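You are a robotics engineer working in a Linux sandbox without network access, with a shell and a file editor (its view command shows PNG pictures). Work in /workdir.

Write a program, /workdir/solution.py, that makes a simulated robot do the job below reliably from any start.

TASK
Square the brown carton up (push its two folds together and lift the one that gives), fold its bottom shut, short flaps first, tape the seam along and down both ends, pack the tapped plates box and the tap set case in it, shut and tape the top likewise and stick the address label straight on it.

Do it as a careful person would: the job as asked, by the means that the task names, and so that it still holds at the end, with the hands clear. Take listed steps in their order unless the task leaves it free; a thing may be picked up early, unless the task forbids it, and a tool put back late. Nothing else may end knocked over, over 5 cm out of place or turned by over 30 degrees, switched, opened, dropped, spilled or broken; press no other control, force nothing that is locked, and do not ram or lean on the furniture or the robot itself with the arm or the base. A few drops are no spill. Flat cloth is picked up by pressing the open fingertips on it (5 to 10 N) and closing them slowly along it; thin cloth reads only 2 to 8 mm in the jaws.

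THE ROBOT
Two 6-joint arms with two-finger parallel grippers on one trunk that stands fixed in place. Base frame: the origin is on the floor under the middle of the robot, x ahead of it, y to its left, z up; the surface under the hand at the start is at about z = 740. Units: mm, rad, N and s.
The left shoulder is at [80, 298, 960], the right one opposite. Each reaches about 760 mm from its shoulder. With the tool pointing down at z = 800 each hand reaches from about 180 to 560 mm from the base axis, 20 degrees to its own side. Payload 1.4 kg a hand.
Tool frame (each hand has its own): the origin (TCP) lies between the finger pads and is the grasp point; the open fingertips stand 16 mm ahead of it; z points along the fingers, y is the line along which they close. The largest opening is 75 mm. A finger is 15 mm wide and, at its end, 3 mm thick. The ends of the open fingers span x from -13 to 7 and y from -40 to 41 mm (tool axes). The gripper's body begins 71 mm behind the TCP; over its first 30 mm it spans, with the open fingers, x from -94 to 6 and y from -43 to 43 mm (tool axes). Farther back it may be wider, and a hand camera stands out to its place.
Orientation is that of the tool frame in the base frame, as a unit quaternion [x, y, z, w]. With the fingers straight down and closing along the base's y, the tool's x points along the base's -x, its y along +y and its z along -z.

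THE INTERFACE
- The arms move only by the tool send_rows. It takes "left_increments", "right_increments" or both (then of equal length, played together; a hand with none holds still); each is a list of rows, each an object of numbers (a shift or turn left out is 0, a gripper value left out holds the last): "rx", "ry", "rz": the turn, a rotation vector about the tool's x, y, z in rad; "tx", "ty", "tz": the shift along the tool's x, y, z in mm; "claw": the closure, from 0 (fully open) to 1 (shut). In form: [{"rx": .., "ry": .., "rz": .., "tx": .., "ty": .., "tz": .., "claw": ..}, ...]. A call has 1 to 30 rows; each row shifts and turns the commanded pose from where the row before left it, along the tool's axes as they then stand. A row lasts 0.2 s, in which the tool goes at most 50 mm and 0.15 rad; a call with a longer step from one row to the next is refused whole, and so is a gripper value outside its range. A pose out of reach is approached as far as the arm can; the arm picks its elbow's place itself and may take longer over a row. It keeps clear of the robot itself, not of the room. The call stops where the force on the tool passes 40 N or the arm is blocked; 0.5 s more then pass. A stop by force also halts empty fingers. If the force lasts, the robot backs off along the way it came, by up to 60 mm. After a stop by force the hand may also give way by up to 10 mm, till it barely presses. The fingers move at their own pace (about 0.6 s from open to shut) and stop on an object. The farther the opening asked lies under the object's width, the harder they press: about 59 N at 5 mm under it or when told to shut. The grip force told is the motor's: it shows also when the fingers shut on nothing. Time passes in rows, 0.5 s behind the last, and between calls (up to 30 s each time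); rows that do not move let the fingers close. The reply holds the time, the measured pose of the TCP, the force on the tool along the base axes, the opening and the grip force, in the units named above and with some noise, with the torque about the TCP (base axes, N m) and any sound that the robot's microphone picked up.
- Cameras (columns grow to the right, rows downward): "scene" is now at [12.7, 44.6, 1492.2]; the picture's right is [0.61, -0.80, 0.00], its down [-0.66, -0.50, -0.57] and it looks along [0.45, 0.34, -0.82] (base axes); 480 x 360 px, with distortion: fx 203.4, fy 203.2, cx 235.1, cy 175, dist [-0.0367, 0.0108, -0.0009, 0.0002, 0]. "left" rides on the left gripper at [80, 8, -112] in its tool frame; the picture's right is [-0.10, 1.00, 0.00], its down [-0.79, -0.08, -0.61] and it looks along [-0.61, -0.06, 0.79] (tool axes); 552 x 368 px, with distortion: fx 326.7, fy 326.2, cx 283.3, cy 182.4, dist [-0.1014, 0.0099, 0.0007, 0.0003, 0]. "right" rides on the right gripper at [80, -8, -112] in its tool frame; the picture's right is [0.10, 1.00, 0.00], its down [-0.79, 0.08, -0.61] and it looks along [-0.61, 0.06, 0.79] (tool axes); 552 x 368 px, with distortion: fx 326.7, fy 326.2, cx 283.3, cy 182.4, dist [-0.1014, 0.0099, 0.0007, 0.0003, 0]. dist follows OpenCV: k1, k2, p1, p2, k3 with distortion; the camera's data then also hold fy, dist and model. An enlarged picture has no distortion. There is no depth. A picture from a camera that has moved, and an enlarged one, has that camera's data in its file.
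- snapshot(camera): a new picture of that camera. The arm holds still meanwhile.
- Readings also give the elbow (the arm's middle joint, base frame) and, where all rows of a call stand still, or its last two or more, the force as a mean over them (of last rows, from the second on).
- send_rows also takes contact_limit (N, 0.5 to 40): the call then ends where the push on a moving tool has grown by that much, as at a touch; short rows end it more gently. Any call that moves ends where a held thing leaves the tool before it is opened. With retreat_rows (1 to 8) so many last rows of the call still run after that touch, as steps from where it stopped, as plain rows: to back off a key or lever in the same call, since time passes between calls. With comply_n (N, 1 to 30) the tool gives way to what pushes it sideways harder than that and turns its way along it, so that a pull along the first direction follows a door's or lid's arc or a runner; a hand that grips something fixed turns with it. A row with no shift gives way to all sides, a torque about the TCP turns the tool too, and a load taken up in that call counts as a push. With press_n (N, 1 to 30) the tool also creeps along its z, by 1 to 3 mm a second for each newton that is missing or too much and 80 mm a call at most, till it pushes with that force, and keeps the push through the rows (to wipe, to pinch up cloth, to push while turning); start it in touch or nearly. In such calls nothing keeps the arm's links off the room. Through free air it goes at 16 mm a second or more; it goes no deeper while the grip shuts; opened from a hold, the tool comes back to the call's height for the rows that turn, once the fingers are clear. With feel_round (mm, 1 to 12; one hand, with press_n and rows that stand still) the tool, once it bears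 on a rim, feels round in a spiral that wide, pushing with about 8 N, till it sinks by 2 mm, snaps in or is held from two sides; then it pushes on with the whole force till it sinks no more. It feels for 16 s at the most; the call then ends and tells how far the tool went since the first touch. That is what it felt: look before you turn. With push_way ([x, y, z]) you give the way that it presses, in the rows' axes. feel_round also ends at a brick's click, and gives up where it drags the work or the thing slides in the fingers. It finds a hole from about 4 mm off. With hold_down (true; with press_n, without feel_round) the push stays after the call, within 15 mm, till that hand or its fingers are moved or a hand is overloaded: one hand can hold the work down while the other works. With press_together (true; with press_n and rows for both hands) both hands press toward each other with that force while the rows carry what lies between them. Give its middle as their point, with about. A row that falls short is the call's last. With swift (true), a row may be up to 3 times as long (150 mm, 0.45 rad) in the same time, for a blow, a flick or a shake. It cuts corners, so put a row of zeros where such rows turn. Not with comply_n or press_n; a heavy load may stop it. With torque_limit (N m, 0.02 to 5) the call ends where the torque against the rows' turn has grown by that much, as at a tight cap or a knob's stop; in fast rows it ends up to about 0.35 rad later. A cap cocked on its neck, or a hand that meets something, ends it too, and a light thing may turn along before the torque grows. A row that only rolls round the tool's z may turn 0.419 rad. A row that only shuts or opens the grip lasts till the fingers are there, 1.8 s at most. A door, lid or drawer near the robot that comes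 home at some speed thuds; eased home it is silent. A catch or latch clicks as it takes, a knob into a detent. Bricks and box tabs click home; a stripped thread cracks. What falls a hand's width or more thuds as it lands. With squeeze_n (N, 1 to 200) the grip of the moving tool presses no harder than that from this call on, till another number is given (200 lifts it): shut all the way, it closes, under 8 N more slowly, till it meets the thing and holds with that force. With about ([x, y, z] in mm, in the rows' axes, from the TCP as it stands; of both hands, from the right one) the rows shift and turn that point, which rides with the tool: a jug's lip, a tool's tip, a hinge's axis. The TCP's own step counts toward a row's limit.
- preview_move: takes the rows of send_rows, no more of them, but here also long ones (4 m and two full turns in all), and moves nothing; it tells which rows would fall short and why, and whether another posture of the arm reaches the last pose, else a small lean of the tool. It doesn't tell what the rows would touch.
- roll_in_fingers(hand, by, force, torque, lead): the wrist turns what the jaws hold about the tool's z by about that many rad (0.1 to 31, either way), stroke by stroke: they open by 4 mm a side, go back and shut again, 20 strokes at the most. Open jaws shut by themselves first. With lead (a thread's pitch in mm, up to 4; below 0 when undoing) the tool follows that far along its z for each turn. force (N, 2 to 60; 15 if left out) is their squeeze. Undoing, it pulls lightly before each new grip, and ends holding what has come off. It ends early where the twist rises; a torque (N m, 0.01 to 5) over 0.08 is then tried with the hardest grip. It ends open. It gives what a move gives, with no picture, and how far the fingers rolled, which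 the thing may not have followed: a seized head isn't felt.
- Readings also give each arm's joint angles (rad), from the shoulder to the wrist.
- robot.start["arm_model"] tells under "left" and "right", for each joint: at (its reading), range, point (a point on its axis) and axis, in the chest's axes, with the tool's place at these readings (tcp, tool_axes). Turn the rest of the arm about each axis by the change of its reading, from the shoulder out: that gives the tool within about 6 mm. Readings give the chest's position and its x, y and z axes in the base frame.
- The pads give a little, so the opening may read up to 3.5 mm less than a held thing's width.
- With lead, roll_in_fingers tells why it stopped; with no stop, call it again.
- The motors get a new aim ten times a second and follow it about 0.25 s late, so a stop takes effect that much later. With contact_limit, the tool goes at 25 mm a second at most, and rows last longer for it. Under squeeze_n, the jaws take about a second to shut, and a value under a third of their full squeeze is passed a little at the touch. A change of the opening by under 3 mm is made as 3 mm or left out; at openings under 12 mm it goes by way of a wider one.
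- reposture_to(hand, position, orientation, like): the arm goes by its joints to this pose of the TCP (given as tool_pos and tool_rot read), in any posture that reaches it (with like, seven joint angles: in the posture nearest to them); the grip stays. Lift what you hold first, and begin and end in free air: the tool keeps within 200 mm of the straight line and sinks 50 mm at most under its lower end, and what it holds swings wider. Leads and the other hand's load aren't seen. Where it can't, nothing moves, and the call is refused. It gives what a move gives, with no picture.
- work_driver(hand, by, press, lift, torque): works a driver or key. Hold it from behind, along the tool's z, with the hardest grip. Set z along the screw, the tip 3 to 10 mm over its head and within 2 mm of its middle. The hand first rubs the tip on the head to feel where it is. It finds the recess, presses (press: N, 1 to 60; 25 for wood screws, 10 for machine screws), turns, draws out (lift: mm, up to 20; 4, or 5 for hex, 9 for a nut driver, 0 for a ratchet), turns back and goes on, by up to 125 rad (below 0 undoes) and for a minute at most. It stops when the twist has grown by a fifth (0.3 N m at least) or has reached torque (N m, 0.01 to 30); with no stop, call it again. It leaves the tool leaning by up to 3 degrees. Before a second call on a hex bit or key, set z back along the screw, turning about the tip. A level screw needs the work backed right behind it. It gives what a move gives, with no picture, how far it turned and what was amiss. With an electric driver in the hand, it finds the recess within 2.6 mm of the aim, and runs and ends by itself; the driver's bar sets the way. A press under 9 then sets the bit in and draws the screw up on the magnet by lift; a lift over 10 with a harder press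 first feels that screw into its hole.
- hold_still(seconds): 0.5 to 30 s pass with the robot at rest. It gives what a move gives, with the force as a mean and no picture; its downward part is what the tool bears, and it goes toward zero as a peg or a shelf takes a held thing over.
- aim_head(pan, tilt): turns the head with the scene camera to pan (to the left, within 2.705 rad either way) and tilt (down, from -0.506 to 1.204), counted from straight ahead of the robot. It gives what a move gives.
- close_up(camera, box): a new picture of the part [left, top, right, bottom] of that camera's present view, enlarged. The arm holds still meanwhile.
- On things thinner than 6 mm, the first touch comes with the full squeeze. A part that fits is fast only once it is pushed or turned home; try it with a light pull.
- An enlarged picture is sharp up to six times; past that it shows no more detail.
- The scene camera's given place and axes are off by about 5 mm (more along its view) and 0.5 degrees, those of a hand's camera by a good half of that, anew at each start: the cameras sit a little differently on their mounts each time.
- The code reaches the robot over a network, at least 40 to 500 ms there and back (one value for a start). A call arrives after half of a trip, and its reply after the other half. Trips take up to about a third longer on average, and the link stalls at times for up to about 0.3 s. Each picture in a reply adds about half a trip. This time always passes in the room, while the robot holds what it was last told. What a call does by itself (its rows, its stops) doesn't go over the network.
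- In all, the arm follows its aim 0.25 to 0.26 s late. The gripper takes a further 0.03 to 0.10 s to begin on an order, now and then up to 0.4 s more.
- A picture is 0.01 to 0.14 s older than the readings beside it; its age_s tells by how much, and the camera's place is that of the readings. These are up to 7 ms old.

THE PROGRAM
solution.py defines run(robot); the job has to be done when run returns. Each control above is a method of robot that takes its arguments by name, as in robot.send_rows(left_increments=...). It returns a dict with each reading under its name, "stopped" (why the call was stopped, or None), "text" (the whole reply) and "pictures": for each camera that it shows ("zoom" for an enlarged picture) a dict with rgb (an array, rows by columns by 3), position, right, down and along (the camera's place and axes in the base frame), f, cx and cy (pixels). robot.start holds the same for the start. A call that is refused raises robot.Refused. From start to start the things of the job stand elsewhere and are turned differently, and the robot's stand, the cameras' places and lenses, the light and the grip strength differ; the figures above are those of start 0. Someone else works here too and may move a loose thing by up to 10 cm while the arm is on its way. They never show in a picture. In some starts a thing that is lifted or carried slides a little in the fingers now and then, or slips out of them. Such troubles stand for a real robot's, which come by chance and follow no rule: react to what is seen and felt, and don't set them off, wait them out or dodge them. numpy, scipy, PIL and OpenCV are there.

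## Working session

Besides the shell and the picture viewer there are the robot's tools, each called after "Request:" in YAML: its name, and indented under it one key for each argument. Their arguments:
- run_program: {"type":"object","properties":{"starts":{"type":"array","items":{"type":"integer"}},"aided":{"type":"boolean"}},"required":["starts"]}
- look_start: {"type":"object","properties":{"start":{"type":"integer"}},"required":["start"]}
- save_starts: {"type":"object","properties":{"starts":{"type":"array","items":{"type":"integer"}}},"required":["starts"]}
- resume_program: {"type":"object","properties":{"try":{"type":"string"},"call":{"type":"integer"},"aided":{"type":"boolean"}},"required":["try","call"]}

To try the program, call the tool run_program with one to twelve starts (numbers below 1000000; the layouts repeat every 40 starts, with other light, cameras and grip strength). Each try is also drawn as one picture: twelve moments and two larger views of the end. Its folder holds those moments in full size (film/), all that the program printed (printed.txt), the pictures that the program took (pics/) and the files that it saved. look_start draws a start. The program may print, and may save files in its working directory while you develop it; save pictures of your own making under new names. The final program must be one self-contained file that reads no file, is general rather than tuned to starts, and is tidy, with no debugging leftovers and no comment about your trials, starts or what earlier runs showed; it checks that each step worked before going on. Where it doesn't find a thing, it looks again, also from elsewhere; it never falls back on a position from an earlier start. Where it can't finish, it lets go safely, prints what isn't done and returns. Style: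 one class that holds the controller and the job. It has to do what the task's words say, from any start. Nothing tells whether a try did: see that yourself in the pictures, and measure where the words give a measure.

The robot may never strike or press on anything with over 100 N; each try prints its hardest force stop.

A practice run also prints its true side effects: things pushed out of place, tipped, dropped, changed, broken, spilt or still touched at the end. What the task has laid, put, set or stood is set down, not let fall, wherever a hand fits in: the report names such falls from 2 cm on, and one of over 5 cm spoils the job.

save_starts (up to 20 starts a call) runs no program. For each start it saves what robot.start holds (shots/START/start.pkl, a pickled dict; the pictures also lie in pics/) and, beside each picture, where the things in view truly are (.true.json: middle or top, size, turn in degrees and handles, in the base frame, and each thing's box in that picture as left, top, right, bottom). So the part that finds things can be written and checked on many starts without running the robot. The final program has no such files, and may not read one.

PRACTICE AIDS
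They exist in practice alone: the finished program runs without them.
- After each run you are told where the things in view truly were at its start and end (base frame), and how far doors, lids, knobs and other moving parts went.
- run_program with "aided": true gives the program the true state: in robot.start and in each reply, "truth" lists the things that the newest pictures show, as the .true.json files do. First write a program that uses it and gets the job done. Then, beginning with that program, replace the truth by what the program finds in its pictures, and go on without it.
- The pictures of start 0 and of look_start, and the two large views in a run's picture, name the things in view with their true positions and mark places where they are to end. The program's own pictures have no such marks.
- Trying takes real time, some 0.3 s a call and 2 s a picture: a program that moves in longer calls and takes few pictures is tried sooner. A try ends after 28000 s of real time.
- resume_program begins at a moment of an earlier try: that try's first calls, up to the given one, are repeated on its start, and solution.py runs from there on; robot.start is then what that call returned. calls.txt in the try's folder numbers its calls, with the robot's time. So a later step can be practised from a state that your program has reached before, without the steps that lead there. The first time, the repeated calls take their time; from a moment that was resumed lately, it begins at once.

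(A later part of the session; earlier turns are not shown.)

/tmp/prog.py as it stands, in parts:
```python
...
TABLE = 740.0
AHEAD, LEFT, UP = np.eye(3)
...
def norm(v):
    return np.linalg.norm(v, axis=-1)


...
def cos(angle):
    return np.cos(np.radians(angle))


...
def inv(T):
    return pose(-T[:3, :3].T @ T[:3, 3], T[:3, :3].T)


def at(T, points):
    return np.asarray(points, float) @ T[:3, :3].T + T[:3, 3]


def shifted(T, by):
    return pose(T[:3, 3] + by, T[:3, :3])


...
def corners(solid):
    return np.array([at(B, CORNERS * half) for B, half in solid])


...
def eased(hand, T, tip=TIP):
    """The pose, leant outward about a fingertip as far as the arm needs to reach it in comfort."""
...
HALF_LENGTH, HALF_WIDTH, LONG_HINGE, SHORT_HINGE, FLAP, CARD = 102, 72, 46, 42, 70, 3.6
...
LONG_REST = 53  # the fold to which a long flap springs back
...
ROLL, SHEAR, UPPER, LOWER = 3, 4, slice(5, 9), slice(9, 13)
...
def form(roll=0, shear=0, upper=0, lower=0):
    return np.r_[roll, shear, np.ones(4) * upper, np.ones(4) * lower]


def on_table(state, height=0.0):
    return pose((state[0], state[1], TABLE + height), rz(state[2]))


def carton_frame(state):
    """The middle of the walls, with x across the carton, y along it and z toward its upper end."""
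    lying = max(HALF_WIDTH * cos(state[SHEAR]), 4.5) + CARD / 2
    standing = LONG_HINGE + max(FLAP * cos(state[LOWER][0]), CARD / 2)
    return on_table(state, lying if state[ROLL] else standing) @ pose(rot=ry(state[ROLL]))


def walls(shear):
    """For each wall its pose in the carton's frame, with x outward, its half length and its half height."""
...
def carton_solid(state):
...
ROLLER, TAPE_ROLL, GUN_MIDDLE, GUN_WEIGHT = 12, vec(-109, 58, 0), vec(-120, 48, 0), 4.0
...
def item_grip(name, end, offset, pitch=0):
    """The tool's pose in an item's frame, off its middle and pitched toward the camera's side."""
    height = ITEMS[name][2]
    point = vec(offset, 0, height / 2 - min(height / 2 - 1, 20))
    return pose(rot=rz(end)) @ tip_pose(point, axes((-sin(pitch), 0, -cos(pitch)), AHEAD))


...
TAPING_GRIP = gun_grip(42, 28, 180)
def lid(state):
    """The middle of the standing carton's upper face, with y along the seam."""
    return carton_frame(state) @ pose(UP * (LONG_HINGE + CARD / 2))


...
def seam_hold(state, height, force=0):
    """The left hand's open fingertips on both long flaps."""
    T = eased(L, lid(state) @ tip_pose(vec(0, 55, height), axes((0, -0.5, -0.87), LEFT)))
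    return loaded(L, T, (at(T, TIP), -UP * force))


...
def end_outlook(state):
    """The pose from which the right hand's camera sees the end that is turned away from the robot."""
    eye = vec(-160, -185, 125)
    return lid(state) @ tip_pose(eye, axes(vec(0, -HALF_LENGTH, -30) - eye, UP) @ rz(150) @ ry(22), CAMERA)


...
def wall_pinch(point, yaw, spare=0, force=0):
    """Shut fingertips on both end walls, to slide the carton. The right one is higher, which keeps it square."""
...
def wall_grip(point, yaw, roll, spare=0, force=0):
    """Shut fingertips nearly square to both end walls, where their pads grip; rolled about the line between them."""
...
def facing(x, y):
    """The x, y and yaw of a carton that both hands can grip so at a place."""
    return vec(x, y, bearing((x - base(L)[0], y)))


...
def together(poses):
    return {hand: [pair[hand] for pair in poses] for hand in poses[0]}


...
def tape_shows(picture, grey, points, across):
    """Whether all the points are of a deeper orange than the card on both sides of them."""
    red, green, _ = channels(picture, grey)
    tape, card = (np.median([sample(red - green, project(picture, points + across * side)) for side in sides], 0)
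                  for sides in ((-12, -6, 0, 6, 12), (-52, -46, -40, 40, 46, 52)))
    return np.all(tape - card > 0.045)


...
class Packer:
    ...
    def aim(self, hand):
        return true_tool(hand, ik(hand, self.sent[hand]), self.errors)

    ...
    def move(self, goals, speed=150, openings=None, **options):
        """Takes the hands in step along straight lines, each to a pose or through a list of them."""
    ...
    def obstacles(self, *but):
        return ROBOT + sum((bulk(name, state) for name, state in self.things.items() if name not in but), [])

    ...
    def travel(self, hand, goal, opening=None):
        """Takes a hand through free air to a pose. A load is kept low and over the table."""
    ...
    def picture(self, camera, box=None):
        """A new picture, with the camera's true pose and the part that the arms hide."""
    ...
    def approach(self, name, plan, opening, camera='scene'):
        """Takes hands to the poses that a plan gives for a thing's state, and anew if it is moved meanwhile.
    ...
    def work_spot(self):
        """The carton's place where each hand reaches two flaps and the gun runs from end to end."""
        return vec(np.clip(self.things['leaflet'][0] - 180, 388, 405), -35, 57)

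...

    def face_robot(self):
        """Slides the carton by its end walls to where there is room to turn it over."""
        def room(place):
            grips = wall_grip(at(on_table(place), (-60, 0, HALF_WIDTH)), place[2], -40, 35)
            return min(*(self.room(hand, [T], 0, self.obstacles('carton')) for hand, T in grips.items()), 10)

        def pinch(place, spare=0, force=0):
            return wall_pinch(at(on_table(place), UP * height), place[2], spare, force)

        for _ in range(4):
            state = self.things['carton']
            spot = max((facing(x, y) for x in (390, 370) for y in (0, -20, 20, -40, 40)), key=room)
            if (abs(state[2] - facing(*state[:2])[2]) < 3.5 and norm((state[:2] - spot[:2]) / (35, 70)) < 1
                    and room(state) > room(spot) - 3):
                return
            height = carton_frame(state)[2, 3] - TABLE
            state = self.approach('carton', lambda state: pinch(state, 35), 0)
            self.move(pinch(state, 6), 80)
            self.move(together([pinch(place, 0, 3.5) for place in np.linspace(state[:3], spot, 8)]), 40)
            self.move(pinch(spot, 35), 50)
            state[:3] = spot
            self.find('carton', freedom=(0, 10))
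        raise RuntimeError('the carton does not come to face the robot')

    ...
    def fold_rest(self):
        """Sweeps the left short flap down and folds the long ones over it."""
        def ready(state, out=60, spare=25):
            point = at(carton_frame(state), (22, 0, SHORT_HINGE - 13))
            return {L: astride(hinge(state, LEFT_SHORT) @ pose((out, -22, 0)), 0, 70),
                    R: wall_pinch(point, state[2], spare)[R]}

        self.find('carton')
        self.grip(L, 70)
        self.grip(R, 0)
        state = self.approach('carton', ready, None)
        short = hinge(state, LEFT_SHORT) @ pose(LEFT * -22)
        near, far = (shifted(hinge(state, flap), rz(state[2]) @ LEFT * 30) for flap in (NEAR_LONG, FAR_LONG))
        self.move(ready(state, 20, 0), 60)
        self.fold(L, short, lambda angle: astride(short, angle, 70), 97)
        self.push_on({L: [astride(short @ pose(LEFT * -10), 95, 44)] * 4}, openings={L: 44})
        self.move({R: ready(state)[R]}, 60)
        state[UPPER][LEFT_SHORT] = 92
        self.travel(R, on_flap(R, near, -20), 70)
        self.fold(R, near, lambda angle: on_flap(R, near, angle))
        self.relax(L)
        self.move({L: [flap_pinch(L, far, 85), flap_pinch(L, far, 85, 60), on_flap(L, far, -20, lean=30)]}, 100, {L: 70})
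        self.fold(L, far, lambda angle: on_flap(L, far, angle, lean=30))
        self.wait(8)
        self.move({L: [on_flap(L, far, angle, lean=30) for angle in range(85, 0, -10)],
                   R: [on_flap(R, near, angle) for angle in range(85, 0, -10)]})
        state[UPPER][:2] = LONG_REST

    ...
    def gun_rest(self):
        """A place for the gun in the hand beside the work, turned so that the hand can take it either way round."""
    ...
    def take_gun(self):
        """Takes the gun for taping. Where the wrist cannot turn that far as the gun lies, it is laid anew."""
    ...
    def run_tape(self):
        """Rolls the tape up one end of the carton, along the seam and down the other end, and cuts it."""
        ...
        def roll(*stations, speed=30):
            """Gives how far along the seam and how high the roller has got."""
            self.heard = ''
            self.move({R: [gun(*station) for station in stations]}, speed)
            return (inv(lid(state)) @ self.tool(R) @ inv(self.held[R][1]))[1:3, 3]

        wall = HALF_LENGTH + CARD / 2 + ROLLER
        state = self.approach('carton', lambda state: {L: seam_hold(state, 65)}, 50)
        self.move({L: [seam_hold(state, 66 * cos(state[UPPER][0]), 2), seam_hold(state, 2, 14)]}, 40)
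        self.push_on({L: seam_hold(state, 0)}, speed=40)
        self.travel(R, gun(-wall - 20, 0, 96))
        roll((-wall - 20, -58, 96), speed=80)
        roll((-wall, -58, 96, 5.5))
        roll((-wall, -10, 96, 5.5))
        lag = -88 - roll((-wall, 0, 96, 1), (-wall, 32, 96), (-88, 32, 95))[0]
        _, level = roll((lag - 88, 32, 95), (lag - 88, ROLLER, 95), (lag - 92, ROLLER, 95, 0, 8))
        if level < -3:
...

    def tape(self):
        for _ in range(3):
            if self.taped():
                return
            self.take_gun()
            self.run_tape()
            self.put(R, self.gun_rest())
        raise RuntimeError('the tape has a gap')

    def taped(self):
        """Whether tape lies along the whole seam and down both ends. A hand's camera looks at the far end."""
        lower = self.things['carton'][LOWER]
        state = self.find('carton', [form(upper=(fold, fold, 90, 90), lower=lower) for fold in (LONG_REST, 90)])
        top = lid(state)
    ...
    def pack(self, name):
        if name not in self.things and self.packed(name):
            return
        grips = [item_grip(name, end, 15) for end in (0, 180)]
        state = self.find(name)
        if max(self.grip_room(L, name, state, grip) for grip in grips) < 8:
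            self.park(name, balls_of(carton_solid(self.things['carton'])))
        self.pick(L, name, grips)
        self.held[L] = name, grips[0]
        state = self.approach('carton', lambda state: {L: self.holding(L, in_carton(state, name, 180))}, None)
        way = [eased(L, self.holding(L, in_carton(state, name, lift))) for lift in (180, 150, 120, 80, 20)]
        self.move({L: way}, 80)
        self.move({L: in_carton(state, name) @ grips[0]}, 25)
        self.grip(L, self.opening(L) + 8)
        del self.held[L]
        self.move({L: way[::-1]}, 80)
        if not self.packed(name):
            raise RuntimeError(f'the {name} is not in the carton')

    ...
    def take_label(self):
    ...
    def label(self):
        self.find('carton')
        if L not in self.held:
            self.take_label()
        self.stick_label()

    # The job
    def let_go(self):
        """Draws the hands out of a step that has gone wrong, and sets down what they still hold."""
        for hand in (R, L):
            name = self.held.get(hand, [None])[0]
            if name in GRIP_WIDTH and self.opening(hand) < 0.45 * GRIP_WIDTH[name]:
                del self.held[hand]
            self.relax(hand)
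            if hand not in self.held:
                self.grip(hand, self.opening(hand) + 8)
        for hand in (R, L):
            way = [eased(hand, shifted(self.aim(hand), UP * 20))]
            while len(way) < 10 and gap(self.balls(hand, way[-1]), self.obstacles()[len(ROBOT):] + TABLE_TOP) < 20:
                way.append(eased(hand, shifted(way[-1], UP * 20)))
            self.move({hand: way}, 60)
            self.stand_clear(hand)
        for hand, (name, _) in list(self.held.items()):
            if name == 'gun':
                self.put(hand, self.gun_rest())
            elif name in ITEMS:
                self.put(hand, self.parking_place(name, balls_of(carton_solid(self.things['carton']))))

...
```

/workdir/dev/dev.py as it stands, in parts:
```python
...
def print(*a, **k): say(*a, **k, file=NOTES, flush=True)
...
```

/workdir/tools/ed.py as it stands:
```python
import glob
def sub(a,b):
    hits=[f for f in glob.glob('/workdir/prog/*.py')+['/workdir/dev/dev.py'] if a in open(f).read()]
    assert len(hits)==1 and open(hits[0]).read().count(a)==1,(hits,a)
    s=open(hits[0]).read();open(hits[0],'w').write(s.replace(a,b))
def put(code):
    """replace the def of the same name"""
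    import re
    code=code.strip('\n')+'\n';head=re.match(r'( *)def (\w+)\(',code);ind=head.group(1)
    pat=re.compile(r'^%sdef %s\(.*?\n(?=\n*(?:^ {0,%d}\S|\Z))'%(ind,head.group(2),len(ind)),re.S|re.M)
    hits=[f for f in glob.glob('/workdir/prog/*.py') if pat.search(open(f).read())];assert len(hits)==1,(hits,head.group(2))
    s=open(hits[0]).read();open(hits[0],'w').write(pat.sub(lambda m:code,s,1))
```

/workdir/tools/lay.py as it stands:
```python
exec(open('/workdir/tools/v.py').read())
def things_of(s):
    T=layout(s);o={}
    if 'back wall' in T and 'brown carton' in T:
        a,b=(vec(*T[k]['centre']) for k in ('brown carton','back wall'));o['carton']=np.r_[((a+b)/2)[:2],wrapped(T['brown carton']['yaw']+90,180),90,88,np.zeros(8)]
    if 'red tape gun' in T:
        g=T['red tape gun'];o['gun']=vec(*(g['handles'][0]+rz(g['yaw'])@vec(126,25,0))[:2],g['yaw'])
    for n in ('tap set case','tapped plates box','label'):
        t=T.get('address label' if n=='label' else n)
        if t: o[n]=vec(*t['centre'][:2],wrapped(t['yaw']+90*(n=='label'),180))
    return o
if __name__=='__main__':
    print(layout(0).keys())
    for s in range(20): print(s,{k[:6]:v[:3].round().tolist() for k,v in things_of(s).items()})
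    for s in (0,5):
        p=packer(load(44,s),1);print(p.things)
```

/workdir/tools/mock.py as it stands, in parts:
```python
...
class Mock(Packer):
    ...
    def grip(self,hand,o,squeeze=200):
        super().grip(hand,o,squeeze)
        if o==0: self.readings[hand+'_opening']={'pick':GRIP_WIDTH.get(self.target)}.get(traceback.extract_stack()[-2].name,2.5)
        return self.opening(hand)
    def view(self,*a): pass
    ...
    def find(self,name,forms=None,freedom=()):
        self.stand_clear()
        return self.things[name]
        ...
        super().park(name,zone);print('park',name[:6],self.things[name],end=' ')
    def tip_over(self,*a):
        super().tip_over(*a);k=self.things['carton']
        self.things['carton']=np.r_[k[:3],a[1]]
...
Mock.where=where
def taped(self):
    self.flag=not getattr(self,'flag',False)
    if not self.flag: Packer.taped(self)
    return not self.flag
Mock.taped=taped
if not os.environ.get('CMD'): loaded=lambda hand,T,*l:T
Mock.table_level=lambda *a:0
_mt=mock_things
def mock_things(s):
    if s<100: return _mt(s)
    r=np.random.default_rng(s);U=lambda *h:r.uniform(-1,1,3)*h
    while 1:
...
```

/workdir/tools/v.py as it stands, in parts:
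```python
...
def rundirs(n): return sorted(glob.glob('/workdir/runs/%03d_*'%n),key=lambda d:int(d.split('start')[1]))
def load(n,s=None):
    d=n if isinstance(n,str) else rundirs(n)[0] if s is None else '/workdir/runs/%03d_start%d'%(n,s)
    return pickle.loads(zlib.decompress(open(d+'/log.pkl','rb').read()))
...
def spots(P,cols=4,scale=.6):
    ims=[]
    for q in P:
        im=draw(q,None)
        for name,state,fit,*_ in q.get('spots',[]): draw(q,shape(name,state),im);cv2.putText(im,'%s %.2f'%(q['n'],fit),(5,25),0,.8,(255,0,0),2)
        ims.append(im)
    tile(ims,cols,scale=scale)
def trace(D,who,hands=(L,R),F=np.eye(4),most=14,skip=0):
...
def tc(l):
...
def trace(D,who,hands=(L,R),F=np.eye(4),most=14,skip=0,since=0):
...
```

Request:
run_program:
  starts: [40,41,42,43,44,45,46,51]
  aided: true

```text
start 40: the program ran to its end; ended at 1290 s after 629 calls; force stops 0; side effects: none; picture: runs/081_start40/film.png
truly, at the start (base frame, mm): brown carton middle [467.0, 84.0, 742.0], turned -106.0 degrees; tapped plates box middle [304.0, 335.0, 762.0], turned 59.0 degrees; brown carton inside top [429.0, 95.0, 813.0], turned -106.0 degrees; tap set case middle [484.0, 260.0, 754.0], turned 171.0 degrees; address label middle [638.0, 216.0, 815.0], turned -59.0 degrees; brown carton back bottom flap middle [350.0, -28.0, 751.0], turned to 0.0 degrees (shut 90.0, open 0.0); brown carton back wall middle [429.0, -51.0, 751.0], turned to 178.0 degrees (shut 90.0, open 0.0); brown carton front bottom flap middle [389.0, 106.0, 742.0], turned to 0.0 degrees (shut 90.0, open 0.0); brown carton left bottom flap middle [401.0, 134.0, 748.0], turned to 0.0 degrees (shut 90.0, open 0.0); brown carton back top flap middle [507.0, -73.0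, 751.0], turned to 0.0 degrees (shut 90.0, open 0.0); brown carton left wall middle [475.0, 113.0, 748.0], turned to 2.0 degrees (shut 90.0, open 0.0); thick washer middle [213.0, 501.0, 774.0], turned 0.0 degrees; brown carton front top flap middle [545.0, 61.0, 742.0], turned to 0.0 degrees (shut 90.0, open 0.0); knurled thumb nut middle [213.0, 558.0, 773.0], turned 0.0 degrees; brown carton left top flap middle [550.0, 92.0, 748.0], turned to 0.0 degrees (shut 90.0, open 0.0); jig parts board middle [183.0, 615.0, 759.0], turned 0.0 degrees
truly, at the end (base frame, mm): brown carton middle [452.0, 23.0, 787.0], turned -37.0 degrees; tapped plates box middle [375.0, -43.0, 769.0], turned -37.0 degrees; address label middle [426.0, -9.0, 835.0], turned -126.0 degrees
truly, parts that move: brown carton back bottom flap turns from 90 (shut) to 0 (open) degrees: 0 at the start, 0 to 90.4 on the way, 90 at the end; brown carton back wall turns from 90 (shut) to 0 (open) degrees: 178 at the start, 45 to 178 on the way, 92.7 at the end; brown carton front bottom flap turns from 90 (shut) to 0 (open) degrees: 0 at the start, 0 to 90.4 on the way, 90 at the end; brown carton left bottom flap turns from 90 (shut) to 0 (open) degrees: 0 at the start, -1.2 to 98.5 on the way, 89.7 at the end; brown carton back top flap turns from 90 (shut) to 0 (open) degrees: 0 at the start, -1.7 to 90.5 on the way, 90.3 at the end; brown carton left wall turns from 90 (shut) to 0 (open) degrees: 2 at the start, 2 to 135 on the way, 87.3 at the end; brown carton front top flap turns from 90 (shut) to 0 (open) degrees: 0 at the start, -1.1 to 90.4 on the way, 90.3 at the end; brown carton left top flap turns from 90 (shut) to 0 (open) degrees: 0 at the start, 0 to 98.1 on the way, 90 at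 the end
DONE []

start 41: the program ran to its end; ended at 1426 s after 608 calls; force stops 0; side effects: none; picture: runs/081_start41/film.png
truly, at the start (base frame, mm): brown carton middle [423.0, -47.0, 742.0], turned -80.0 degrees; tapped plates box middle [333.0, 189.0, 762.0], turned -58.0 degrees; brown carton inside top [384.0, -54.0, 813.0], turned -80.0 degrees; tap set case middle [476.0, 280.0, 754.0], turned -118.0 degrees; address label middle [607.0, 229.0, 815.0], turned -92.0 degrees; brown carton left bottom flap middle [342.0, -31.0, 748.0], turned to 0.0 degrees (shut 90.0, open 0.0); brown carton front bottom flap middle [343.0, -61.0, 742.0], turned to 0.0 degrees (shut 90.0, open 0.0); brown carton left wall middle [418.0, -18.0, 748.0], turned to 2.0 degrees (shut 90.0, open 0.0); brown carton back bottom flap middle [366.0, -199.0, 751.0], turned to 0.0 degrees (shut 90.0, open 0.0); brown carton back wall middle [446.0, -185.0, 751.0], turned to 178.0 degrees (shut 90.0, open 0.0); brown carton left top flap middle [495.0, -5.0, 748.0], turned to 0.0 degrees (shut 90.0, open 0.0); brown carton front top flap middle [503.0, -34.0, 742.0], turned to 0.0 degrees (shut 90.0, open 0.0); label feeder middle [633.0, 227.0, 777.0], turned -92.0 degrees; brown carton back top flap middle [527.0, -172.0, 751.0], turned to 0.0 degrees (shut 90.0, open 0.0); red tape gun middle [431.0, -356.0, 769.0], turned 13.0 degrees; leaflet middle [695.0, -73.0, 873.0], turned -91.0 degrees
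truly, at the end (base frame, mm): brown carton middle [442.0, 24.0, 787.0], turned -35.0 degrees; tapped plates box middle [366.0, -51.0, 769.0], turned -35.0 degrees; address label middle [417.0, -14.0, 835.0], turned -124.0 degrees
truly, parts that move: brown carton left bottom flap turns from 90 (shut) to 0 (open) degrees: 0 at the start, -1.6 to 101.1 on the way, 89.7 at the end; brown carton front bottom flap turns from 90 (shut) to 0 (open) degrees: 0 at the start, 0 to 90.4 on the way, 90 at the end; brown carton left wall turns from 90 (shut) to 0 (open) degrees: 2 at the start, 2 to 135 on the way, 88.2 at the end; brown carton back bottom flap turns from 90 (shut) to 0 (open) degrees: 0 at the start, -0.1 to 90.4 on the way, 90 at the end; brown carton back wall turns from 90 (shut) to 0 (open) degrees: 178 at the start, 45 to 178 on the way, 91.8 at the end; brown carton left top flap turns from 90 (shut) to 0 (open) degrees: 0 at the start, -0.5 to 96.7 on the way, 90 at the end; brown carton front top flap turns from 90 (shut) to 0 (open) degrees: 0 at the start, -0.5 to 90.4 on the way, 90.3 at the end; brown carton back top flap turns from 90 (shut) to 0 (open) degrees: 0 at the start, -0.5 to 90.4 on the way, 90.2 at the end
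DONE []

start 42: the program ran to its end; ended at 1239 s after 609 calls; force stops 0; side effects: none; picture: runs/081_start42/film.png
truly, at the start (base frame, mm): brown carton middle [378.0, -17.0, 742.0], turned -93.0 degrees; tapped plates box middle [326.0, 169.0, 762.0], turned -92.0 degrees; brown carton inside top [339.0, -15.0, 813.0], turned -93.0 degrees; tap set case middle [423.0, 305.0, 754.0], turned -127.0 degrees; address label middle [584.0, 254.0, 815.0], turned -79.0 degrees; brown carton front bottom flap middle [297.0, -13.0, 742.0], turned to 0.0 degrees (shut 90.0, open 0.0); brown carton left bottom flap middle [302.0, 17.0, 748.0], turned to 0.0 degrees (shut 90.0, open 0.0); brown carton back bottom flap middle [289.0, -152.0, 751.0], turned to 0.0 degrees (shut 90.0, open 0.0); brown carton left wall middle [380.0, 13.0, 748.0], turned to 2.0 degrees (shut 90.0, open 0.0); brown carton back wall middle [371.0, -157.0, 751.0], turned to 178.0 degrees (shut 90.0, open 0.0); brown carton left top flap middle [457.0, 9.0, 748.0], turned to 0.0 degrees (shut 90.0, open 0.0); brown carton front top flap middle [459.0, -21.0, 742.0], turned to 0.0 degrees (shut 90.0, open 0.0); brown carton back top flap middle [452.0, -161.0, 751.0], turned to 0.0 degrees (shut 90.0, open 0.0); label feeder middle [610.0, 259.0, 777.0], turned -79.0 degrees; red tape gun middle [451.0, -382.0, 769.0], turned 12.0 degrees; thick washer middle [103.0, 501.0, 774.0], turned 0.0 degrees
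truly, at the end (base frame, mm): brown carton middle [417.0, 119.0, 856.0], turned -58.0 degrees; tapped plates box middle [368.0, 463.0, 762.0], turned 0.0 degrees; brown carton inside top [477.0, 157.0, 896.0], turned -58.0 degrees; tap set case middle [366.0, 381.0, 754.0], turned -180.0 degrees; address label middle [584.0, 254.0, 815.0], turned -79.0 degrees
truly, parts that move: brown carton front bottom flap turns from 90 (shut) to 0 (open) degrees: 0 at the start, 0 to 90.4 on the way, 90.3 at the end; brown carton left bottom flap turns from 90 (shut) to 0 (open) degrees: 0 at the start, -1.4 to 100.7 on the way, 90 at the end; brown carton back bottom flap turns from 90 (shut) to 0 (open) degrees: 0 at the start, 0 to 90.4 on the way, 90.3 at the end; brown carton left wall turns from 90 (shut) to 0 (open) degrees: 2 at the start, 2 to 135 on the way, 90.1 at the end; brown carton back wall turns from 90 (shut) to 0 (open) degrees: 178 at the start, 45 to 178 on the way, 89.9 at the end; brown carton left top flap turns from 90 (shut) to 0 (open) degrees: 0 at the start, 0 to 0.3 on the way, 0.2 at the end; brown carton front top flap turns from 90 (shut) to 0 (open) degrees: 0 at the start, -0.9 to 6.2 on the way, -0.1 at the end; brown carton back top flap turns from 90 (shut) to 0 (open) degrees: 0 at the start, -0.2 to 5.3 on the way, 1.1 at the end
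FAILED tape the bottom ['7#398 stopped in row 12 (right hand): the held thin', '7#455 a pose was out of reach', "7#489 a pose is out of the left hand's reach", "7#523 a pose is out of the left hand's reach", "7#557 a pose is out of the left hand's reach", "7#591 a pose is out of the left hand's reach"]

start 43: the program ran to its end; ended at 1452 s after 588 calls; force stops 0; side effects: none; picture: runs/081_start43/film.png
truly, at the start (base frame, mm): brown carton middle [389.0, -120.0, 742.0], turned -83.0 degrees; tapped plates box middle [368.0, 230.0, 762.0], turned 86.0 degrees; brown carton inside top [349.0, -125.0, 813.0], turned -83.0 degrees; tap set case middle [467.0, 98.0, 754.0], turned -8.0 degrees; address label middle [495.0, 268.0, 815.0], turned -94.0 degrees; brown carton left bottom flap middle [308.0, -100.0, 748.0], turned to 0.0 degrees (shut 90.0, open 0.0); brown carton front bottom flap middle [308.0, -130.0, 742.0], turned to 0.0 degrees (shut 90.0, open 0.0); knurled thumb nut middle [213.0, 508.0, 773.0], turned 0.0 degrees; thick washer middle [213.0, 451.0, 774.0], turned 0.0 degrees; brown carton left wall middle [385.0, -90.0, 748.0], turned to 2.0 degrees (shut 90.0, open 0.0); brown carton back bottom flap middle [325.0, -269.0, 751.0], turned to 0.0 degrees (shut 90.0, open 0.0); drill bush middle [213.0, 565.0, 759.0], turned 0.0 degrees; brown carton back wall middle [406.0, -259.0, 751.0], turned to 178.0 degrees (shut 90.0, open 0.0); brown carton left top flap middle [462.0, -81.0, 748.0], turned to 0.0 degrees (shut 90.0, open 0.0); jig parts board middle [183.0, 565.0, 759.0], turned 0.0 degrees; brown carton front top flap middle [469.0, -110.0, 742.0], turned to 0.0 degrees (shut 90.0, open 0.0)
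truly, at the end (base frame, mm): brown carton middle [438.0, 17.0, 787.0], turned -34.0 degrees; tapped plates box middle [354.0, -55.0, 769.0], turned 145.0 degrees; address label middle [414.0, -21.0, 835.0], turned -123.0 degrees
truly, parts that move: brown carton left bottom flap turns from 90 (shut) to 0 (open) degrees: 0 at the start, -0.8 to 100.8 on the way, 89.7 at the end; brown carton front bottom flap turns from 90 (shut) to 0 (open) degrees: 0 at the start, 0 to 90.4 on the way, 90 at the end; brown carton left wall turns from 90 (shut) to 0 (open) degrees: 2 at the start, 2 to 135 on the way, 87.3 at the end; brown carton back bottom flap turns from 90 (shut) to 0 (open) degrees: 0 at the start, 0 to 90.4 on the way, 90 at the end; brown carton back wall turns from 90 (shut) to 0 (open) degrees: 178 at the start, 45 to 178 on the way, 92.7 at the end; brown carton left top flap turns from 90 (shut) to 0 (open) degrees: 0 at the start, -0.5 to 99.8 on the way, 90 at the end; brown carton front top flap turns from 90 (shut) to 0 (open) degrees: 0 at the start, -0.8 to 90.4 on the way, 90.3 at the end; brown carton back top flap turns from 90 (shut) to 0 (open) degrees: 0 at the start, -1.2 to 90.5 on the way, 90.2 at the end
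DONE []

start 44: the program ran to its end; ended at 1263 s after 607 calls; force stops 0; side effects: none; picture: runs/081_start44/film.png
truly, at the start (base frame, mm): brown carton middle [361.0, 48.0, 742.0], turned -57.0 degrees; tapped plates box middle [264.0, 300.0, 762.0], turned 23.0 degrees; brown carton inside top [327.0, 27.0, 813.0], turned -57.0 degrees; tap set case middle [441.0, 233.0, 754.0], turned 19.0 degrees; address label middle [570.0, 259.0, 815.0], turned -96.0 degrees; brown carton left bottom flap middle [279.0, 32.0, 748.0], turned to 0.0 degrees (shut 90.0, open 0.0); brown carton front bottom flap middle [292.0, 5.0, 742.0], turned to 0.0 degrees (shut 90.0, open 0.0); brown carton left wall middle [344.0, 74.0, 748.0], turned to 2.0 degrees (shut 90.0, open 0.0); brown carton back bottom flap middle [367.0, -113.0, 751.0], turned to 0.0 degrees (shut 90.0, open 0.0); brown carton back wall middle [436.0, -70.0, 751.0], turned to 178.0 degrees (shut 90.0, open 0.0); brown carton left top flap middle [410.0, 115.0, 748.0], turned to 0.0 degrees (shut 90.0, open 0.0); brown carton front top flap middle [429.0, 92.0, 742.0], turned to 0.0 degrees (shut 90.0, open 0.0); label feeder middle [596.0, 256.0, 777.0], turned -96.0 degrees; brown carton back top flap middle [504.0, -26.0, 751.0], turned to 0.0 degrees (shut 90.0, open 0.0); knurled thumb nut middle [163.0, 558.0, 773.0], turned 0.0 degrees; thick washer middle [103.0, 501.0, 774.0], turned 0.0 degrees
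truly, at the end (base frame, mm): brown carton middle [448.0, 10.0, 787.0], turned -37.0 degrees; tapped plates box middle [367.0, -59.0, 769.0], turned -39.0 degrees; address label middle [421.0, -28.0, 835.0], turned -127.0 degrees
truly, parts that move: brown carton left bottom flap turns from 90 (shut) to 0 (open) degrees: 0 at the start, -1.4 to 100.8 on the way, 89.7 at the end; brown carton front bottom flap turns from 90 (shut) to 0 (open) degrees: 0 at the start, 0 to 90.4 on the way, 90 at the end; brown carton left wall turns from 90 (shut) to 0 (open) degrees: 2 at the start, 2 to 135 on the way, 87.3 at the end; brown carton back bottom flap turns from 90 (shut) to 0 (open) degrees: 0 at the start, -0.7 to 90.4 on the way, 90 at the end; brown carton back wall turns from 90 (shut) to 0 (open) degrees: 178 at the start, 45 to 178 on the way, 92.7 at the end; brown carton left top flap turns from 90 (shut) to 0 (open) degrees: 0 at the start, -0.4 to 99.8 on the way, 90 at the end; brown carton front top flap turns from 90 (shut) to 0 (open) degrees: 0 at the start, -0.7 to 90.4 on the way, 90.3 at the end; brown carton back top flap turns from 90 (shut) to 0 (open) degrees: 0 at the start, -1.2 to 90.4 on the way, 90.3 at the end
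DONE []

start 45: the program ran to its end; ended at 1257 s after 593 calls; force stops 0; side effects: none; picture: runs/081_start45/film.png
truly, at the start (base frame, mm): tapped plates box middle [319.0, 178.0, 762.0], turned 157.0 degrees; brown carton inside top [404.0, -69.0, 813.0], turned -84.0 degrees; tap set case middle [498.0, 132.0, 754.0], turned 133.0 degrees; address label middle [625.0, 240.0, 815.0], turned -73.0 degrees; knurled thumb nut middle [213.0, 508.0, 773.0], turned 0.0 degrees; brown carton left bottom flap middle [363.0, -44.0, 748.0], turned to 0.0 degrees (shut 90.0, open 0.0); brown carton front bottom flap middle [363.0, -74.0, 742.0], turned to 0.0 degrees (shut 90.0, open 0.0); thick washer middle [213.0, 451.0, 774.0], turned 0.0 degrees; jig parts board middle [183.0, 565.0, 759.0], turned 0.0 degrees; brown carton left wall middle [440.0, -35.0, 748.0], turned to 2.0 degrees (shut 90.0, open 0.0); brown carton back bottom flap middle [378.0, -213.0, 751.0], turned to 0.0 degrees (shut 90.0, open 0.0); brown carton back wall middle [459.0, -204.0, 751.0], turned to 178.0 degrees (shut 90.0, open 0.0); brown carton left top flap middle [517.0, -26.0, 748.0], turned to 0.0 degrees (shut 90.0, open 0.0); brown carton front top flap middle [524.0, -56.0, 742.0], turned to 0.0 degrees (shut 90.0, open 0.0); brown carton back top flap middle [540.0, -195.0, 751.0], turned to 0.0 degrees (shut 90.0, open 0.0); jig base middle [-17.0, 495.0, 780.0], turned 0.0 degrees
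truly, at the end (base frame, mm): brown carton middle [447.0, 18.0, 787.0], turned -37.0 degrees; tapped plates box middle [369.0, -51.0, 769.0], turned 142.0 degrees; address label middle [421.0, -16.0, 835.0], turned -126.0 degrees
truly, parts that move: brown carton left bottom flap turns from 90 (shut) to 0 (open) degrees: 0 at the start, -1.7 to 101.4 on the way, 89.7 at the end; brown carton front bottom flap turns from 90 (shut) to 0 (open) degrees: 0 at the start, 0 to 90.3 on the way, 90 at the end; brown carton left wall turns from 90 (shut) to 0 (open) degrees: 2 at the start, 2 to 135 on the way, 87.3 at the end; brown carton back bottom flap turns from 90 (shut) to 0 (open) degrees: 0 at the start, 0 to 90.4 on the way, 90 at the end; brown carton back wall turns from 90 (shut) to 0 (open) degrees: 178 at the start, 45 to 178 on the way, 92.7 at the end; brown carton left top flap turns from 90 (shut) to 0 (open) degrees: 0 at the start, -0.1 to 98 on the way, 89.9 at the end; brown carton front top flap turns from 90 (shut) to 0 (open) degrees: 0 at the start, -1.1 to 90.4 on the way, 90.3 at the end; brown carton back top flap turns from 90 (shut) to 0 (open) degrees: 0 at the start, -0.9 to 90.4 on the way, 90.2 at the end
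DONE []

start 46: the program ran to its end; ended at 1334 s after 600 calls; force stops 0; side effects: none; picture: runs/081_start46/film.png
truly, at the start (base frame, mm): brown carton middle [438.0, -6.0, 742.0], turned -116.0 degrees; tapped plates box middle [354.0, 160.0, 762.0], turned 7.0 degrees; brown carton inside top [402.0, 11.0, 813.0], turned -116.0 degrees; tap set case middle [444.0, 295.0, 754.0], turned 121.0 degrees; address label middle [560.0, 257.0, 815.0], turned -104.0 degrees; brown carton back bottom flap middle [303.0, -97.0, 751.0], turned to 0.0 degrees (shut 90.0, open 0.0); brown carton front bottom flap middle [364.0, 29.0, 742.0], turned to 0.0 degrees (shut 90.0, open 0.0); brown carton left bottom flap middle [381.0, 55.0, 748.0], turned to 0.0 degrees (shut 90.0, open 0.0); thick washer middle [163.0, 501.0, 774.0], turned 0.0 degrees; knurled thumb nut middle [163.0, 558.0, 773.0], turned 0.0 degrees; brown carton back wall middle [377.0, -132.0, 751.0], turned to 178.0 degrees (shut 90.0, open 0.0); brown carton left wall middle [451.0, 21.0, 748.0], turned to 2.0 degrees (shut 90.0, open 0.0); jig parts board middle [133.0, 615.0, 759.0], turned 0.0 degrees; brown carton back top flap middle [450.0, -168.0, 751.0], turned to 0.0 degrees (shut 90.0, open 0.0); brown carton front top flap middle [511.0, -42.0, 742.0], turned to 0.0 degrees (shut 90.0, open 0.0); brown carton left top flap middle [520.0, -13.0, 748.0], turned to 0.0 degrees (shut 90.0, open 0.0)
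truly, at the end (base frame, mm): brown carton middle [443.0, 18.0, 787.0], turned -37.0 degrees; tapped plates box middle [363.0, -52.0, 769.0], turned -39.0 degrees; address label middle [417.0, -20.0, 835.0], turned -127.0 degrees
truly, parts that move: brown carton back bottom flap turns from 90 (shut) to 0 (open) degrees: 0 at the start, 0 to 90.4 on the way, 90 at the end; brown carton front bottom flap turns from 90 (shut) to 0 (open) degrees: 0 at the start, 0 to 90.4 on the way, 90 at the end; brown carton left bottom flap turns from 90 (shut) to 0 (open) degrees: 0 at the start, -1.2 to 100.5 on the way, 89.7 at the end; brown carton back wall turns from 90 (shut) to 0 (open) degrees: 178 at the start, 45 to 178 on the way, 92.5 at the end; brown carton left wall turns from 90 (shut) to 0 (open) degrees: 2 at the start, 2 to 135 on the way, 87.5 at the end; brown carton back top flap turns from 90 (shut) to 0 (open) degrees: 0 at the start, -1.6 to 90.4 on the way, 90.3 at the end; brown carton front top flap turns from 90 (shut) to 0 (open) degrees: 0 at the start, -1.4 to 90.4 on the way, 90.3 at the end; brown carton left top flap turns from 90 (shut) to 0 (open) degrees: 0 at the start, -0.4 to 98.2 on the way, 90 at the end
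DONE []

start 51: the program ran to its end; ended at 1421 s after 636 calls; force stops 0; side effects: none; picture: runs/081_start51/film.png
truly, at the start (base frame, mm): brown carton middle [349.0, -44.0, 742.0], turned -65.0 degrees; tapped plates box middle [333.0, 181.0, 762.0], turned -59.0 degrees; brown carton inside top [314.0, -61.0, 813.0], turned -65.0 degrees; tap set case middle [497.0, 253.0, 754.0], turned 60.0 degrees; address label middle [610.0, 261.0, 815.0], turned -83.0 degrees; brown carton front bottom flap middle [276.0, -79.0, 742.0], turned to 0.0 degrees (shut 90.0, open 0.0); brown carton left bottom flap middle [267.0, -50.0, 748.0], turned to 0.0 degrees (shut 90.0, open 0.0); brown carton left wall middle [337.0, -17.0, 748.0], turned to 2.0 degrees (shut 90.0, open 0.0); brown carton back bottom flap middle [336.0, -205.0, 751.0], turned to 0.0 degrees (shut 90.0, open 0.0); brown carton back wall middle [409.0, -170.0, 751.0], turned to 178.0 degrees (shut 90.0, open 0.0); brown carton left top flap middle [406.0, 16.0, 748.0], turned to 0.0 degrees (shut 90.0, open 0.0); brown carton front top flap middle [423.0, -9.0, 742.0], turned to 0.0 degrees (shut 90.0, open 0.0); brown carton back top flap middle [483.0, -136.0, 751.0], turned to 0.0 degrees (shut 90.0, open 0.0); leaflet middle [658.0, -51.0, 873.0], turned -89.0 degrees; label feeder middle [636.0, 264.0, 777.0], turned -83.0 degrees; red tape gun middle [445.0, -385.0, 769.0], turned 9.0 degrees
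truly, at the end (base frame, mm): brown carton middle [438.0, 15.0, 787.0], turned -36.0 degrees; tapped plates box middle [362.0, -55.0, 769.0], turned -37.0 degrees; address label middle [412.0, -21.0, 835.0], turned -125.0 degrees
truly, parts that move: brown carton front bottom flap turns from 90 (shut) to 0 (open) degrees: 0 at the start, 0 to 90.4 on the way, 90 at the end; brown carton left bottom flap turns from 90 (shut) to 0 (open) degrees: 0 at the start, -1.6 to 99.6 on the way, 89.7 at the end; brown carton left wall turns from 90 (shut) to 0 (open) degrees: 2 at the start, 2 to 135 on the way, 87.2 at the end; brown carton back bottom flap turns from 90 (shut) to 0 (open) degrees: 0 at the start, 0 to 90.4 on the way, 90 at the end; brown carton back wall turns from 90 (shut) to 0 (open) degrees: 178 at the start, 45 to 178 on the way, 92.7 at the end; brown carton left top flap turns from 90 (shut) to 0 (open) degrees: 0 at the start, -0.3 to 95.9 on the way, 90 at the end; brown carton front top flap turns from 90 (shut) to 0 (open) degrees: 0 at the start, -0.3 to 90.4 on the way, 90.3 at the end; brown carton back top flap turns from 90 (shut) to 0 (open) degrees: 0 at the start, -1.1 to 90.4 on the way, 90.2 at the end
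DONE []
```

```bash
cd /workdir; grep -v '^Trouble\|^label\|#5\|#48' runs/081_start42/notes.txt | cut -c1-200 | tail -22; python3 - <<'E'
exec(open('tools/v.py').read())
D=load(81,42)
for n in range(396,402):
    l=D['log'][n-1];G=l['tool'][R]@inv(TAPING_GRIP);print(n,l['who'][-2:],at(G,GUN_MIDDLE).round(),G[:3,2].round(1),[(t['centre'],t['yaw'],t['tilt']) for t in l.get('truth') or [] if 'gun' in t['name']],tc(l))
P=[q for q in D['pics'] if 398<q['n']<456];print([(q['n'],q.get('spots',[['']])[0][0][:1]) for q in P])
spots([P[k] for k in (0,len(P)//2,-3,-1)],4,.6)
E
```

```text
key 2 #272 [406.   52.  813.5] yaw 0 tilt 0 wall [90.0]  STALE 
key 3 #298 [394.   -0.5 856. ] yaw -4 tilt 90 wall [89.4]  
key 4 #308 [409. -36. 856.] yaw 56 tilt 90 wall []  STALE 
key 5 #329 [414.5 -36.5 856. ] yaw 57 tilt 90 wall [89.7] [0, 0, -1, 91] 
key 6 #368 [412.5 -44.  856. ] yaw 59 tilt 90 wall [87.3] [50, 53, 89, 90] 
  #398 ['tape', 'run_tape', 'travel'] stopped in row 12 (right hand): the held thing left the tool; the commanded pose is now the measured one []
  #398 tape:1586 run_tape:1550 travel:995 play:890 [417.  -47.5 856. ] yaw 59 tilt 90 wall [87.2] [87, 88, 90, 90]
  #455 ['tape', 'run_tape', 'travel']  ['left hand out of reach, approached as far as the arm can: row 23 (row 23: joint 4 at its end (1 is at the shoulder); short by 22.0 mm and 0.122 rad)']
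  #455 tape:1586 run_tape:1560 travel:995 play:890 [476. 157. 856.] yaw 32 tilt 90 wall [90.0] [90, 90, 90, 90]
key 7 #604 [477.5 157.5 856. ] yaw 32 tilt 90 wall [90.1] [90, 90, 90, 90] 
calls 609 pics 182 cpu 79
396 ['run_tape', 'move'] [ 398. -394.  804.] [-0.  0.  1.] [([389.0, -405.0, 802.0], 50.0, 0)] [412.5 -43.5 856. ] y59.0 t90 w[87.2]
397 ['push_on', 'move'] [ 398. -394.  804.] [-0.  0.  1.] [([389.0, -405.0, 802.0], 50.0, 0)] [412.5 -43.5 856. ] y59.0 t90 w[87.2]
398 ['run_tape', 'travel'] [ 419. -373.  881.] [-0.6  0.1  0.8] [([507.0, -434.0, 769.0], 89.0, 0)] [417.  -47.5 856. ] y59.0 t90 w[87.2]
399 ['relax', 'move'] [ 419. -373.  881.] [-0.6  0.1  0.8] [([507.0, -434.0, 769.0], 89.0, 0)] [417.  -47.5 856. ] y59.0 t90 w[87.2]
400 ['let_go', 'grip'] [ 419. -372.  881.] [-0.6  0.1  0.8] [([507.0, -434.0, 769.0], 89.0, 0)] [417.  -47.5 856. ] y59.0 t90 w[87.2]
401 ['relax', 'move'] [ 419. -372.  881.] [-0.6  0.1  0.8] [([507.0, -434.0, 769.0], 89.0, 0)] [417.  -47.5 856. ] y59.0 t90 w[87.2]
[(407, 'c'), (408, 'c'), (409, 'c'), (410, 'c'), (411, 'c'), (412, 'c'), (414, ''), (415, 'c'), (416, 'c'), (417, 'c'), (418, 'c'), (419, 'c'), (421, ''), (422, ''), (423, 'g'), (424, 'g'), (425, 'g'), (427, 'g'), (437, 'g'), (439, 'g'), (444, 'c')]
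```

View /workdir/view/a.png

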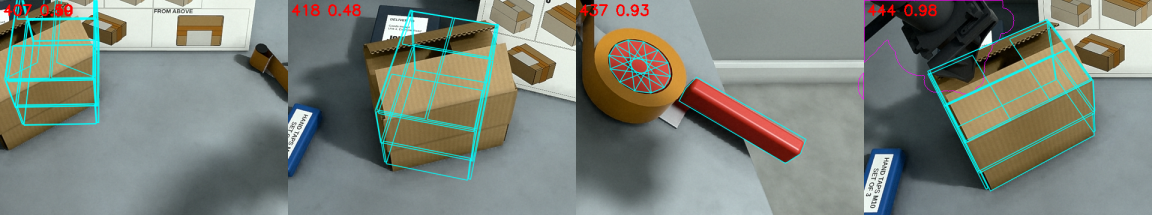

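```bash
cd /workdir && python3 - <<'E'
exec(open('tools/v.py').read())
D=load(81,42)
st=[q for q in D['pics'] if q['n']<398][-1]['things']['carton'];print(st)
trace(D,'let_go',(L,),lid(st),8,since=399)
D=load(79,12);st=[q for q in D['pics'] if q['n']<350][-1]['things']['carton']
trace(D,'let_go',(L,),lid(st),8,since=351)
E
```

```text
[409.7 -46.8  59.1   0.    0.   90.   90.   90.   90.    0.    0.    0.    0. ]
399 move l[-3 45 6] d[0 0 0] F[1 2 7] o50 [417.  -47.5 856. ] y59.0 t90 w[87.2]
400 grip l[-2 45 6] d[0 0 0] F[0 2 7] o50 [417.  -47.5 856. ] y59.0 t90 w[87.2]
401 move l[-3 45 6] d[0 0 0] F[0 1 7] o50 [417.  -47.5 856. ] y59.0 t90 w[87.2]
402 grip l[-4 41 9] d[1 4 -3] F[1 0 7] o58 [419.5 -49.5 856. ] y59.0 t90 w[87.3]
403 move l[-4 41 9] d[1 4 -3] F[0 1 6] o58 [419.5 -49.5 856. ] y59.0 t90 w[87.3]
404 travel l[-4 41 9] d[1 4 -3] F[-1 1 8] o59 [419.5 -49.5 856. ] y59.0 t90 w[87.3]
405 move l[-2 46 22] d[0 -1 -17] F[1 0 0] o59 [417.  -47.5 857. ] y59.0 t90 w[87.3]
406 travel l[387 404 101] d[-389 -359 -75] F[1 0 0] o59 w[90.0]
351 move l[1 54 6] d[0 0 0] F[1 3 7] o50 [421.5 -48.  856. ] y58.0 t90 w[87.7]
352 grip l[1 54 6] d[0 0 0] F[1 1 8] o50 [421.5 -48.  856. ] y58.0 t90 w[87.7]
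353 move l[1 54 6] d[0 0 0] F[1 2 7] o50 [421.5 -48.  856. ] y58.0 t90 w[87.7]
354 grip l[0 53 6] d[1 0 0] F[0 2 8] o58 [421.5 -47.5 856. ] y58.0 t90 w[87.7]
355 move l[0 53 6] d[1 1 0] F[1 2 6] o58 [421.5 -47.5 856. ] y58.0 t90 w[87.7]
356 travel l[0 53 6] d[1 1 0] F[1 2 8] o58 [421.5 -47.5 856. ] y58.0 t90 w[87.7]
357 move l[1 58 58] d[0 -4 -52] F[0 0 -1] o58 [421. -46. 856.] y57.0 t90 w[87.9]
358 travel l[380 405 93] d[-379 -352 -27] F[2 0 0] o58 w[]
```

```bash
cd /workdir && cat > /tmp/a.py <<'E'
exec(open('tools/ed.py').read())
put('''    def face_robot(self):
        """Slides the carton to where there is room to turn it over."""
        def room(place):
            grips = wall_grip(at(on_table(place), (-60, 0, HALF_WIDTH)), place[2], -40, 35)
            return min(*(self.room(hand, [T], 0, self.obstacles('carton')) for hand, T in grips.items()), 10)

        for _ in range(4):
            state = self.things['carton']
            spot = max((facing(x, y) for x in (390, 370) for y in (0, -20, 20, -40, 40)), key=room)
            if (abs(state[2] - facing(*state[:2])[2]) < 3.5 and norm((state[:2] - spot[:2]) / (35, 70)) < 1
                    and room(state) > room(spot) - 3):
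                return
            self.shove(spot)
        raise RuntimeError('the carton does not come to face the robot')
''')
sub('''    def face_robot(self):''','''    def shove(self, spot):
        """Slides the squared carton by its end walls."""
        def pinch(place, spare=0, force=0):
            return wall_pinch(at(on_table(place), UP * height), place[2], spare, force)

        height = carton_frame(self.things['carton'])[2, 3] - TABLE
        state = self.approach('carton', lambda state: pinch(state, 35), 0)
        self.move(pinch(state, 6), 80)
        self.move(together([pinch(place, 0, 3.5) for place in np.linspace(state[:3], spot, 8)]), 40)
        self.move(pinch(spot, 35), 50)
        state[:3] = spot
        self.find('carton', freedom=(0, 10))

    def at_work(self):
        """The carton's state. If it has been moved off the work spot, it is slid back first."""
        if norm((self.find('carton')[:3] - self.work_spot()) / (45, 45, 12)) > 1:
            self.shove(self.work_spot())
        return self.things['carton']

    def face_robot(self):''')
sub('''        self.find('carton')
        self.grip(L, 70)
''','''        self.at_work()
        self.grip(L, 70)
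''')
sub('''        self.find('carton')
        if L not in self.held:
            self.take_label()
''','''        if L not in self.held:
            self.at_work()
            self.take_label()
''')
sub('''        grips = [item_grip(name, end, 15) for end in (0, 180)]
''','''        self.at_work()
        grips = [item_grip(name, end, 15) for end in (0, 180)]
''')
put('''    def taped(self):
        """Whether tape lies along the whole seam and down both ends. A hand's camera looks at the far end."""
        state = self.at_work()
        top = lid(state)
        near, far = (at(top, [(0, end * 104, -depth) for depth in (12, 30, 48)]) for end in (1, -1))
        seam = at(top, [(0, along, 0) for along in range(-90, 91, 15)])
        if not tape_shows(self.view(corners(carton_solid(state))), self.grey, np.r_[near, seam], top[:3, 0]):
            return False
        self.travel(R, end_outlook(state), 75)
        return tape_shows(self.picture(R), self.grey, far, top[:3, 0])
''')
put('''    def tape(self):
        lower = self.things['carton'][LOWER]
        for _ in range(3):
            self.find('carton', [form(upper=(fold, fold, 90, 90), lower=lower) for fold in (LONG_REST, 90)])
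            shut = self.taped()
            self.things['carton'][UPPER][:2] = 90 if shut else LONG_REST
            if shut:
                return
            self.take_gun()
            self.run_tape()
            self.put(R, self.gun_rest())
        raise RuntimeError('the tape has a gap')
''')
sub("seam_hold(state, 66 * cos(state[UPPER][0]), 2)","seam_hold(state, 40, 2)")
sub("way = [eased(hand, shifted(self.aim(hand), UP * 20))]","way = [eased(hand, shifted(self.aim(hand), UP * (20 if hand in self.held else 50)))]")
E
python3 /tmp/a.py; sed -i 's/^    def tip_over(self,\*a):/    def shove(self,spot):\n        super().shove(spot)\n    def tip_over(self,*a):/' tools/mock.py; ./show tape_shows; python3 - <<'E'
exec(open('tools/v.py').read())
for r in (78,79,80,81):
    for d in rundirs(r):
        D=load(d);G=D['log']
        cnt=lambda w,x:sum(1 for i,l in enumerate(G) if l['who'][-2:]==[w,x] and (G[i-1]['who'][-2:]!=[w,x] and w not in G[i-1]['who'][-2:]))
        passes=[i+1 for i,l in enumerate(G) if l['who'][-3:]==['run_tape','approach','travel']]
        k8=D['saved'].get(8,[9999])[0]
        print(d[-7:][5:].strip('t'),'lift',sum('lift_fold' in l['who'] and 'lift_fold' not in G[i-1]['who'] for i,l in enumerate(G)),'sweep',sum(l['who'][-2:]==['square','wait'] for l in G),'flips',cnt('tip_over','move'),'tape',sum(n<k8 for n in passes),sum(n>k8 for n in passes),end=' | ')
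E
```

```text
def tape_shows(picture, grey, points, across):
    """Whether all the points are of a deeper orange than the card on both sides of them."""
    red, green, _ = channels(picture, grey)
    tape, card = (np.median([sample(red - green, project(picture, points + across * side)) for side in sides], 0)
                  for sides in ((-12, -6, 0, 6, 12), (-52, -46, -40, 40, 46, 52)))
    return np.all(tape - card > 0.045)

3 lift 1 sweep 1 flips 3 tape 2 1 | 7 lift 1 sweep 1 flips 3 tape 1 1 | 8 lift 1 sweep 1 flips 3 tape 1 2 | 9 lift 1 sweep 1 flips 3 tape 2 2 | 10 lift 1 sweep 1 flips 4 tape 2 1 | 11 lift 1 sweep 1 flips 12 tape 1 1 | 12 lift 1 sweep 1 flips 3 tape 4 1 | 13 lift 0 sweep 0 flips 0 tape 0 0 | 14 lift 1 sweep 1 flips 7 tape 2 2 | 15 lift 1 sweep 1 flips 4 tape 2 1 | 12 lift 1 sweep 1 flips 3 tape 2 1 | 13 lift 1 sweep 1 flips 3 tape 1 1 | 16 lift 1 sweep 1 flips 3 tape 1 1 | 17 lift 1 sweep 1 flips 3 tape 2 1 | 18 lift 1 sweep 1 flips 3 tape 3 1 | 19 lift 1 sweep 1 flips 3 tape 1 1 | 40 lift 1 sweep 1 flips 3 tape 1 1 | 41 lift 1 sweep 1 flips 3 tape 1 1 | 42 lift 3 sweep 1 flips 1 tape 6 0 | 43 lift 1 sweep 1 flips 3 tape 1 1 | 44 lift 1 sweep 1 flips 3 tape 1 1 | 45 lift 1 sweep 1 flips 3 tape 1 1 | 46 lift 1 sweep 1 flips 3 tape 2 1 | 51 lift 1 sweep 1 flips 3 tape 2 1 | 
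```

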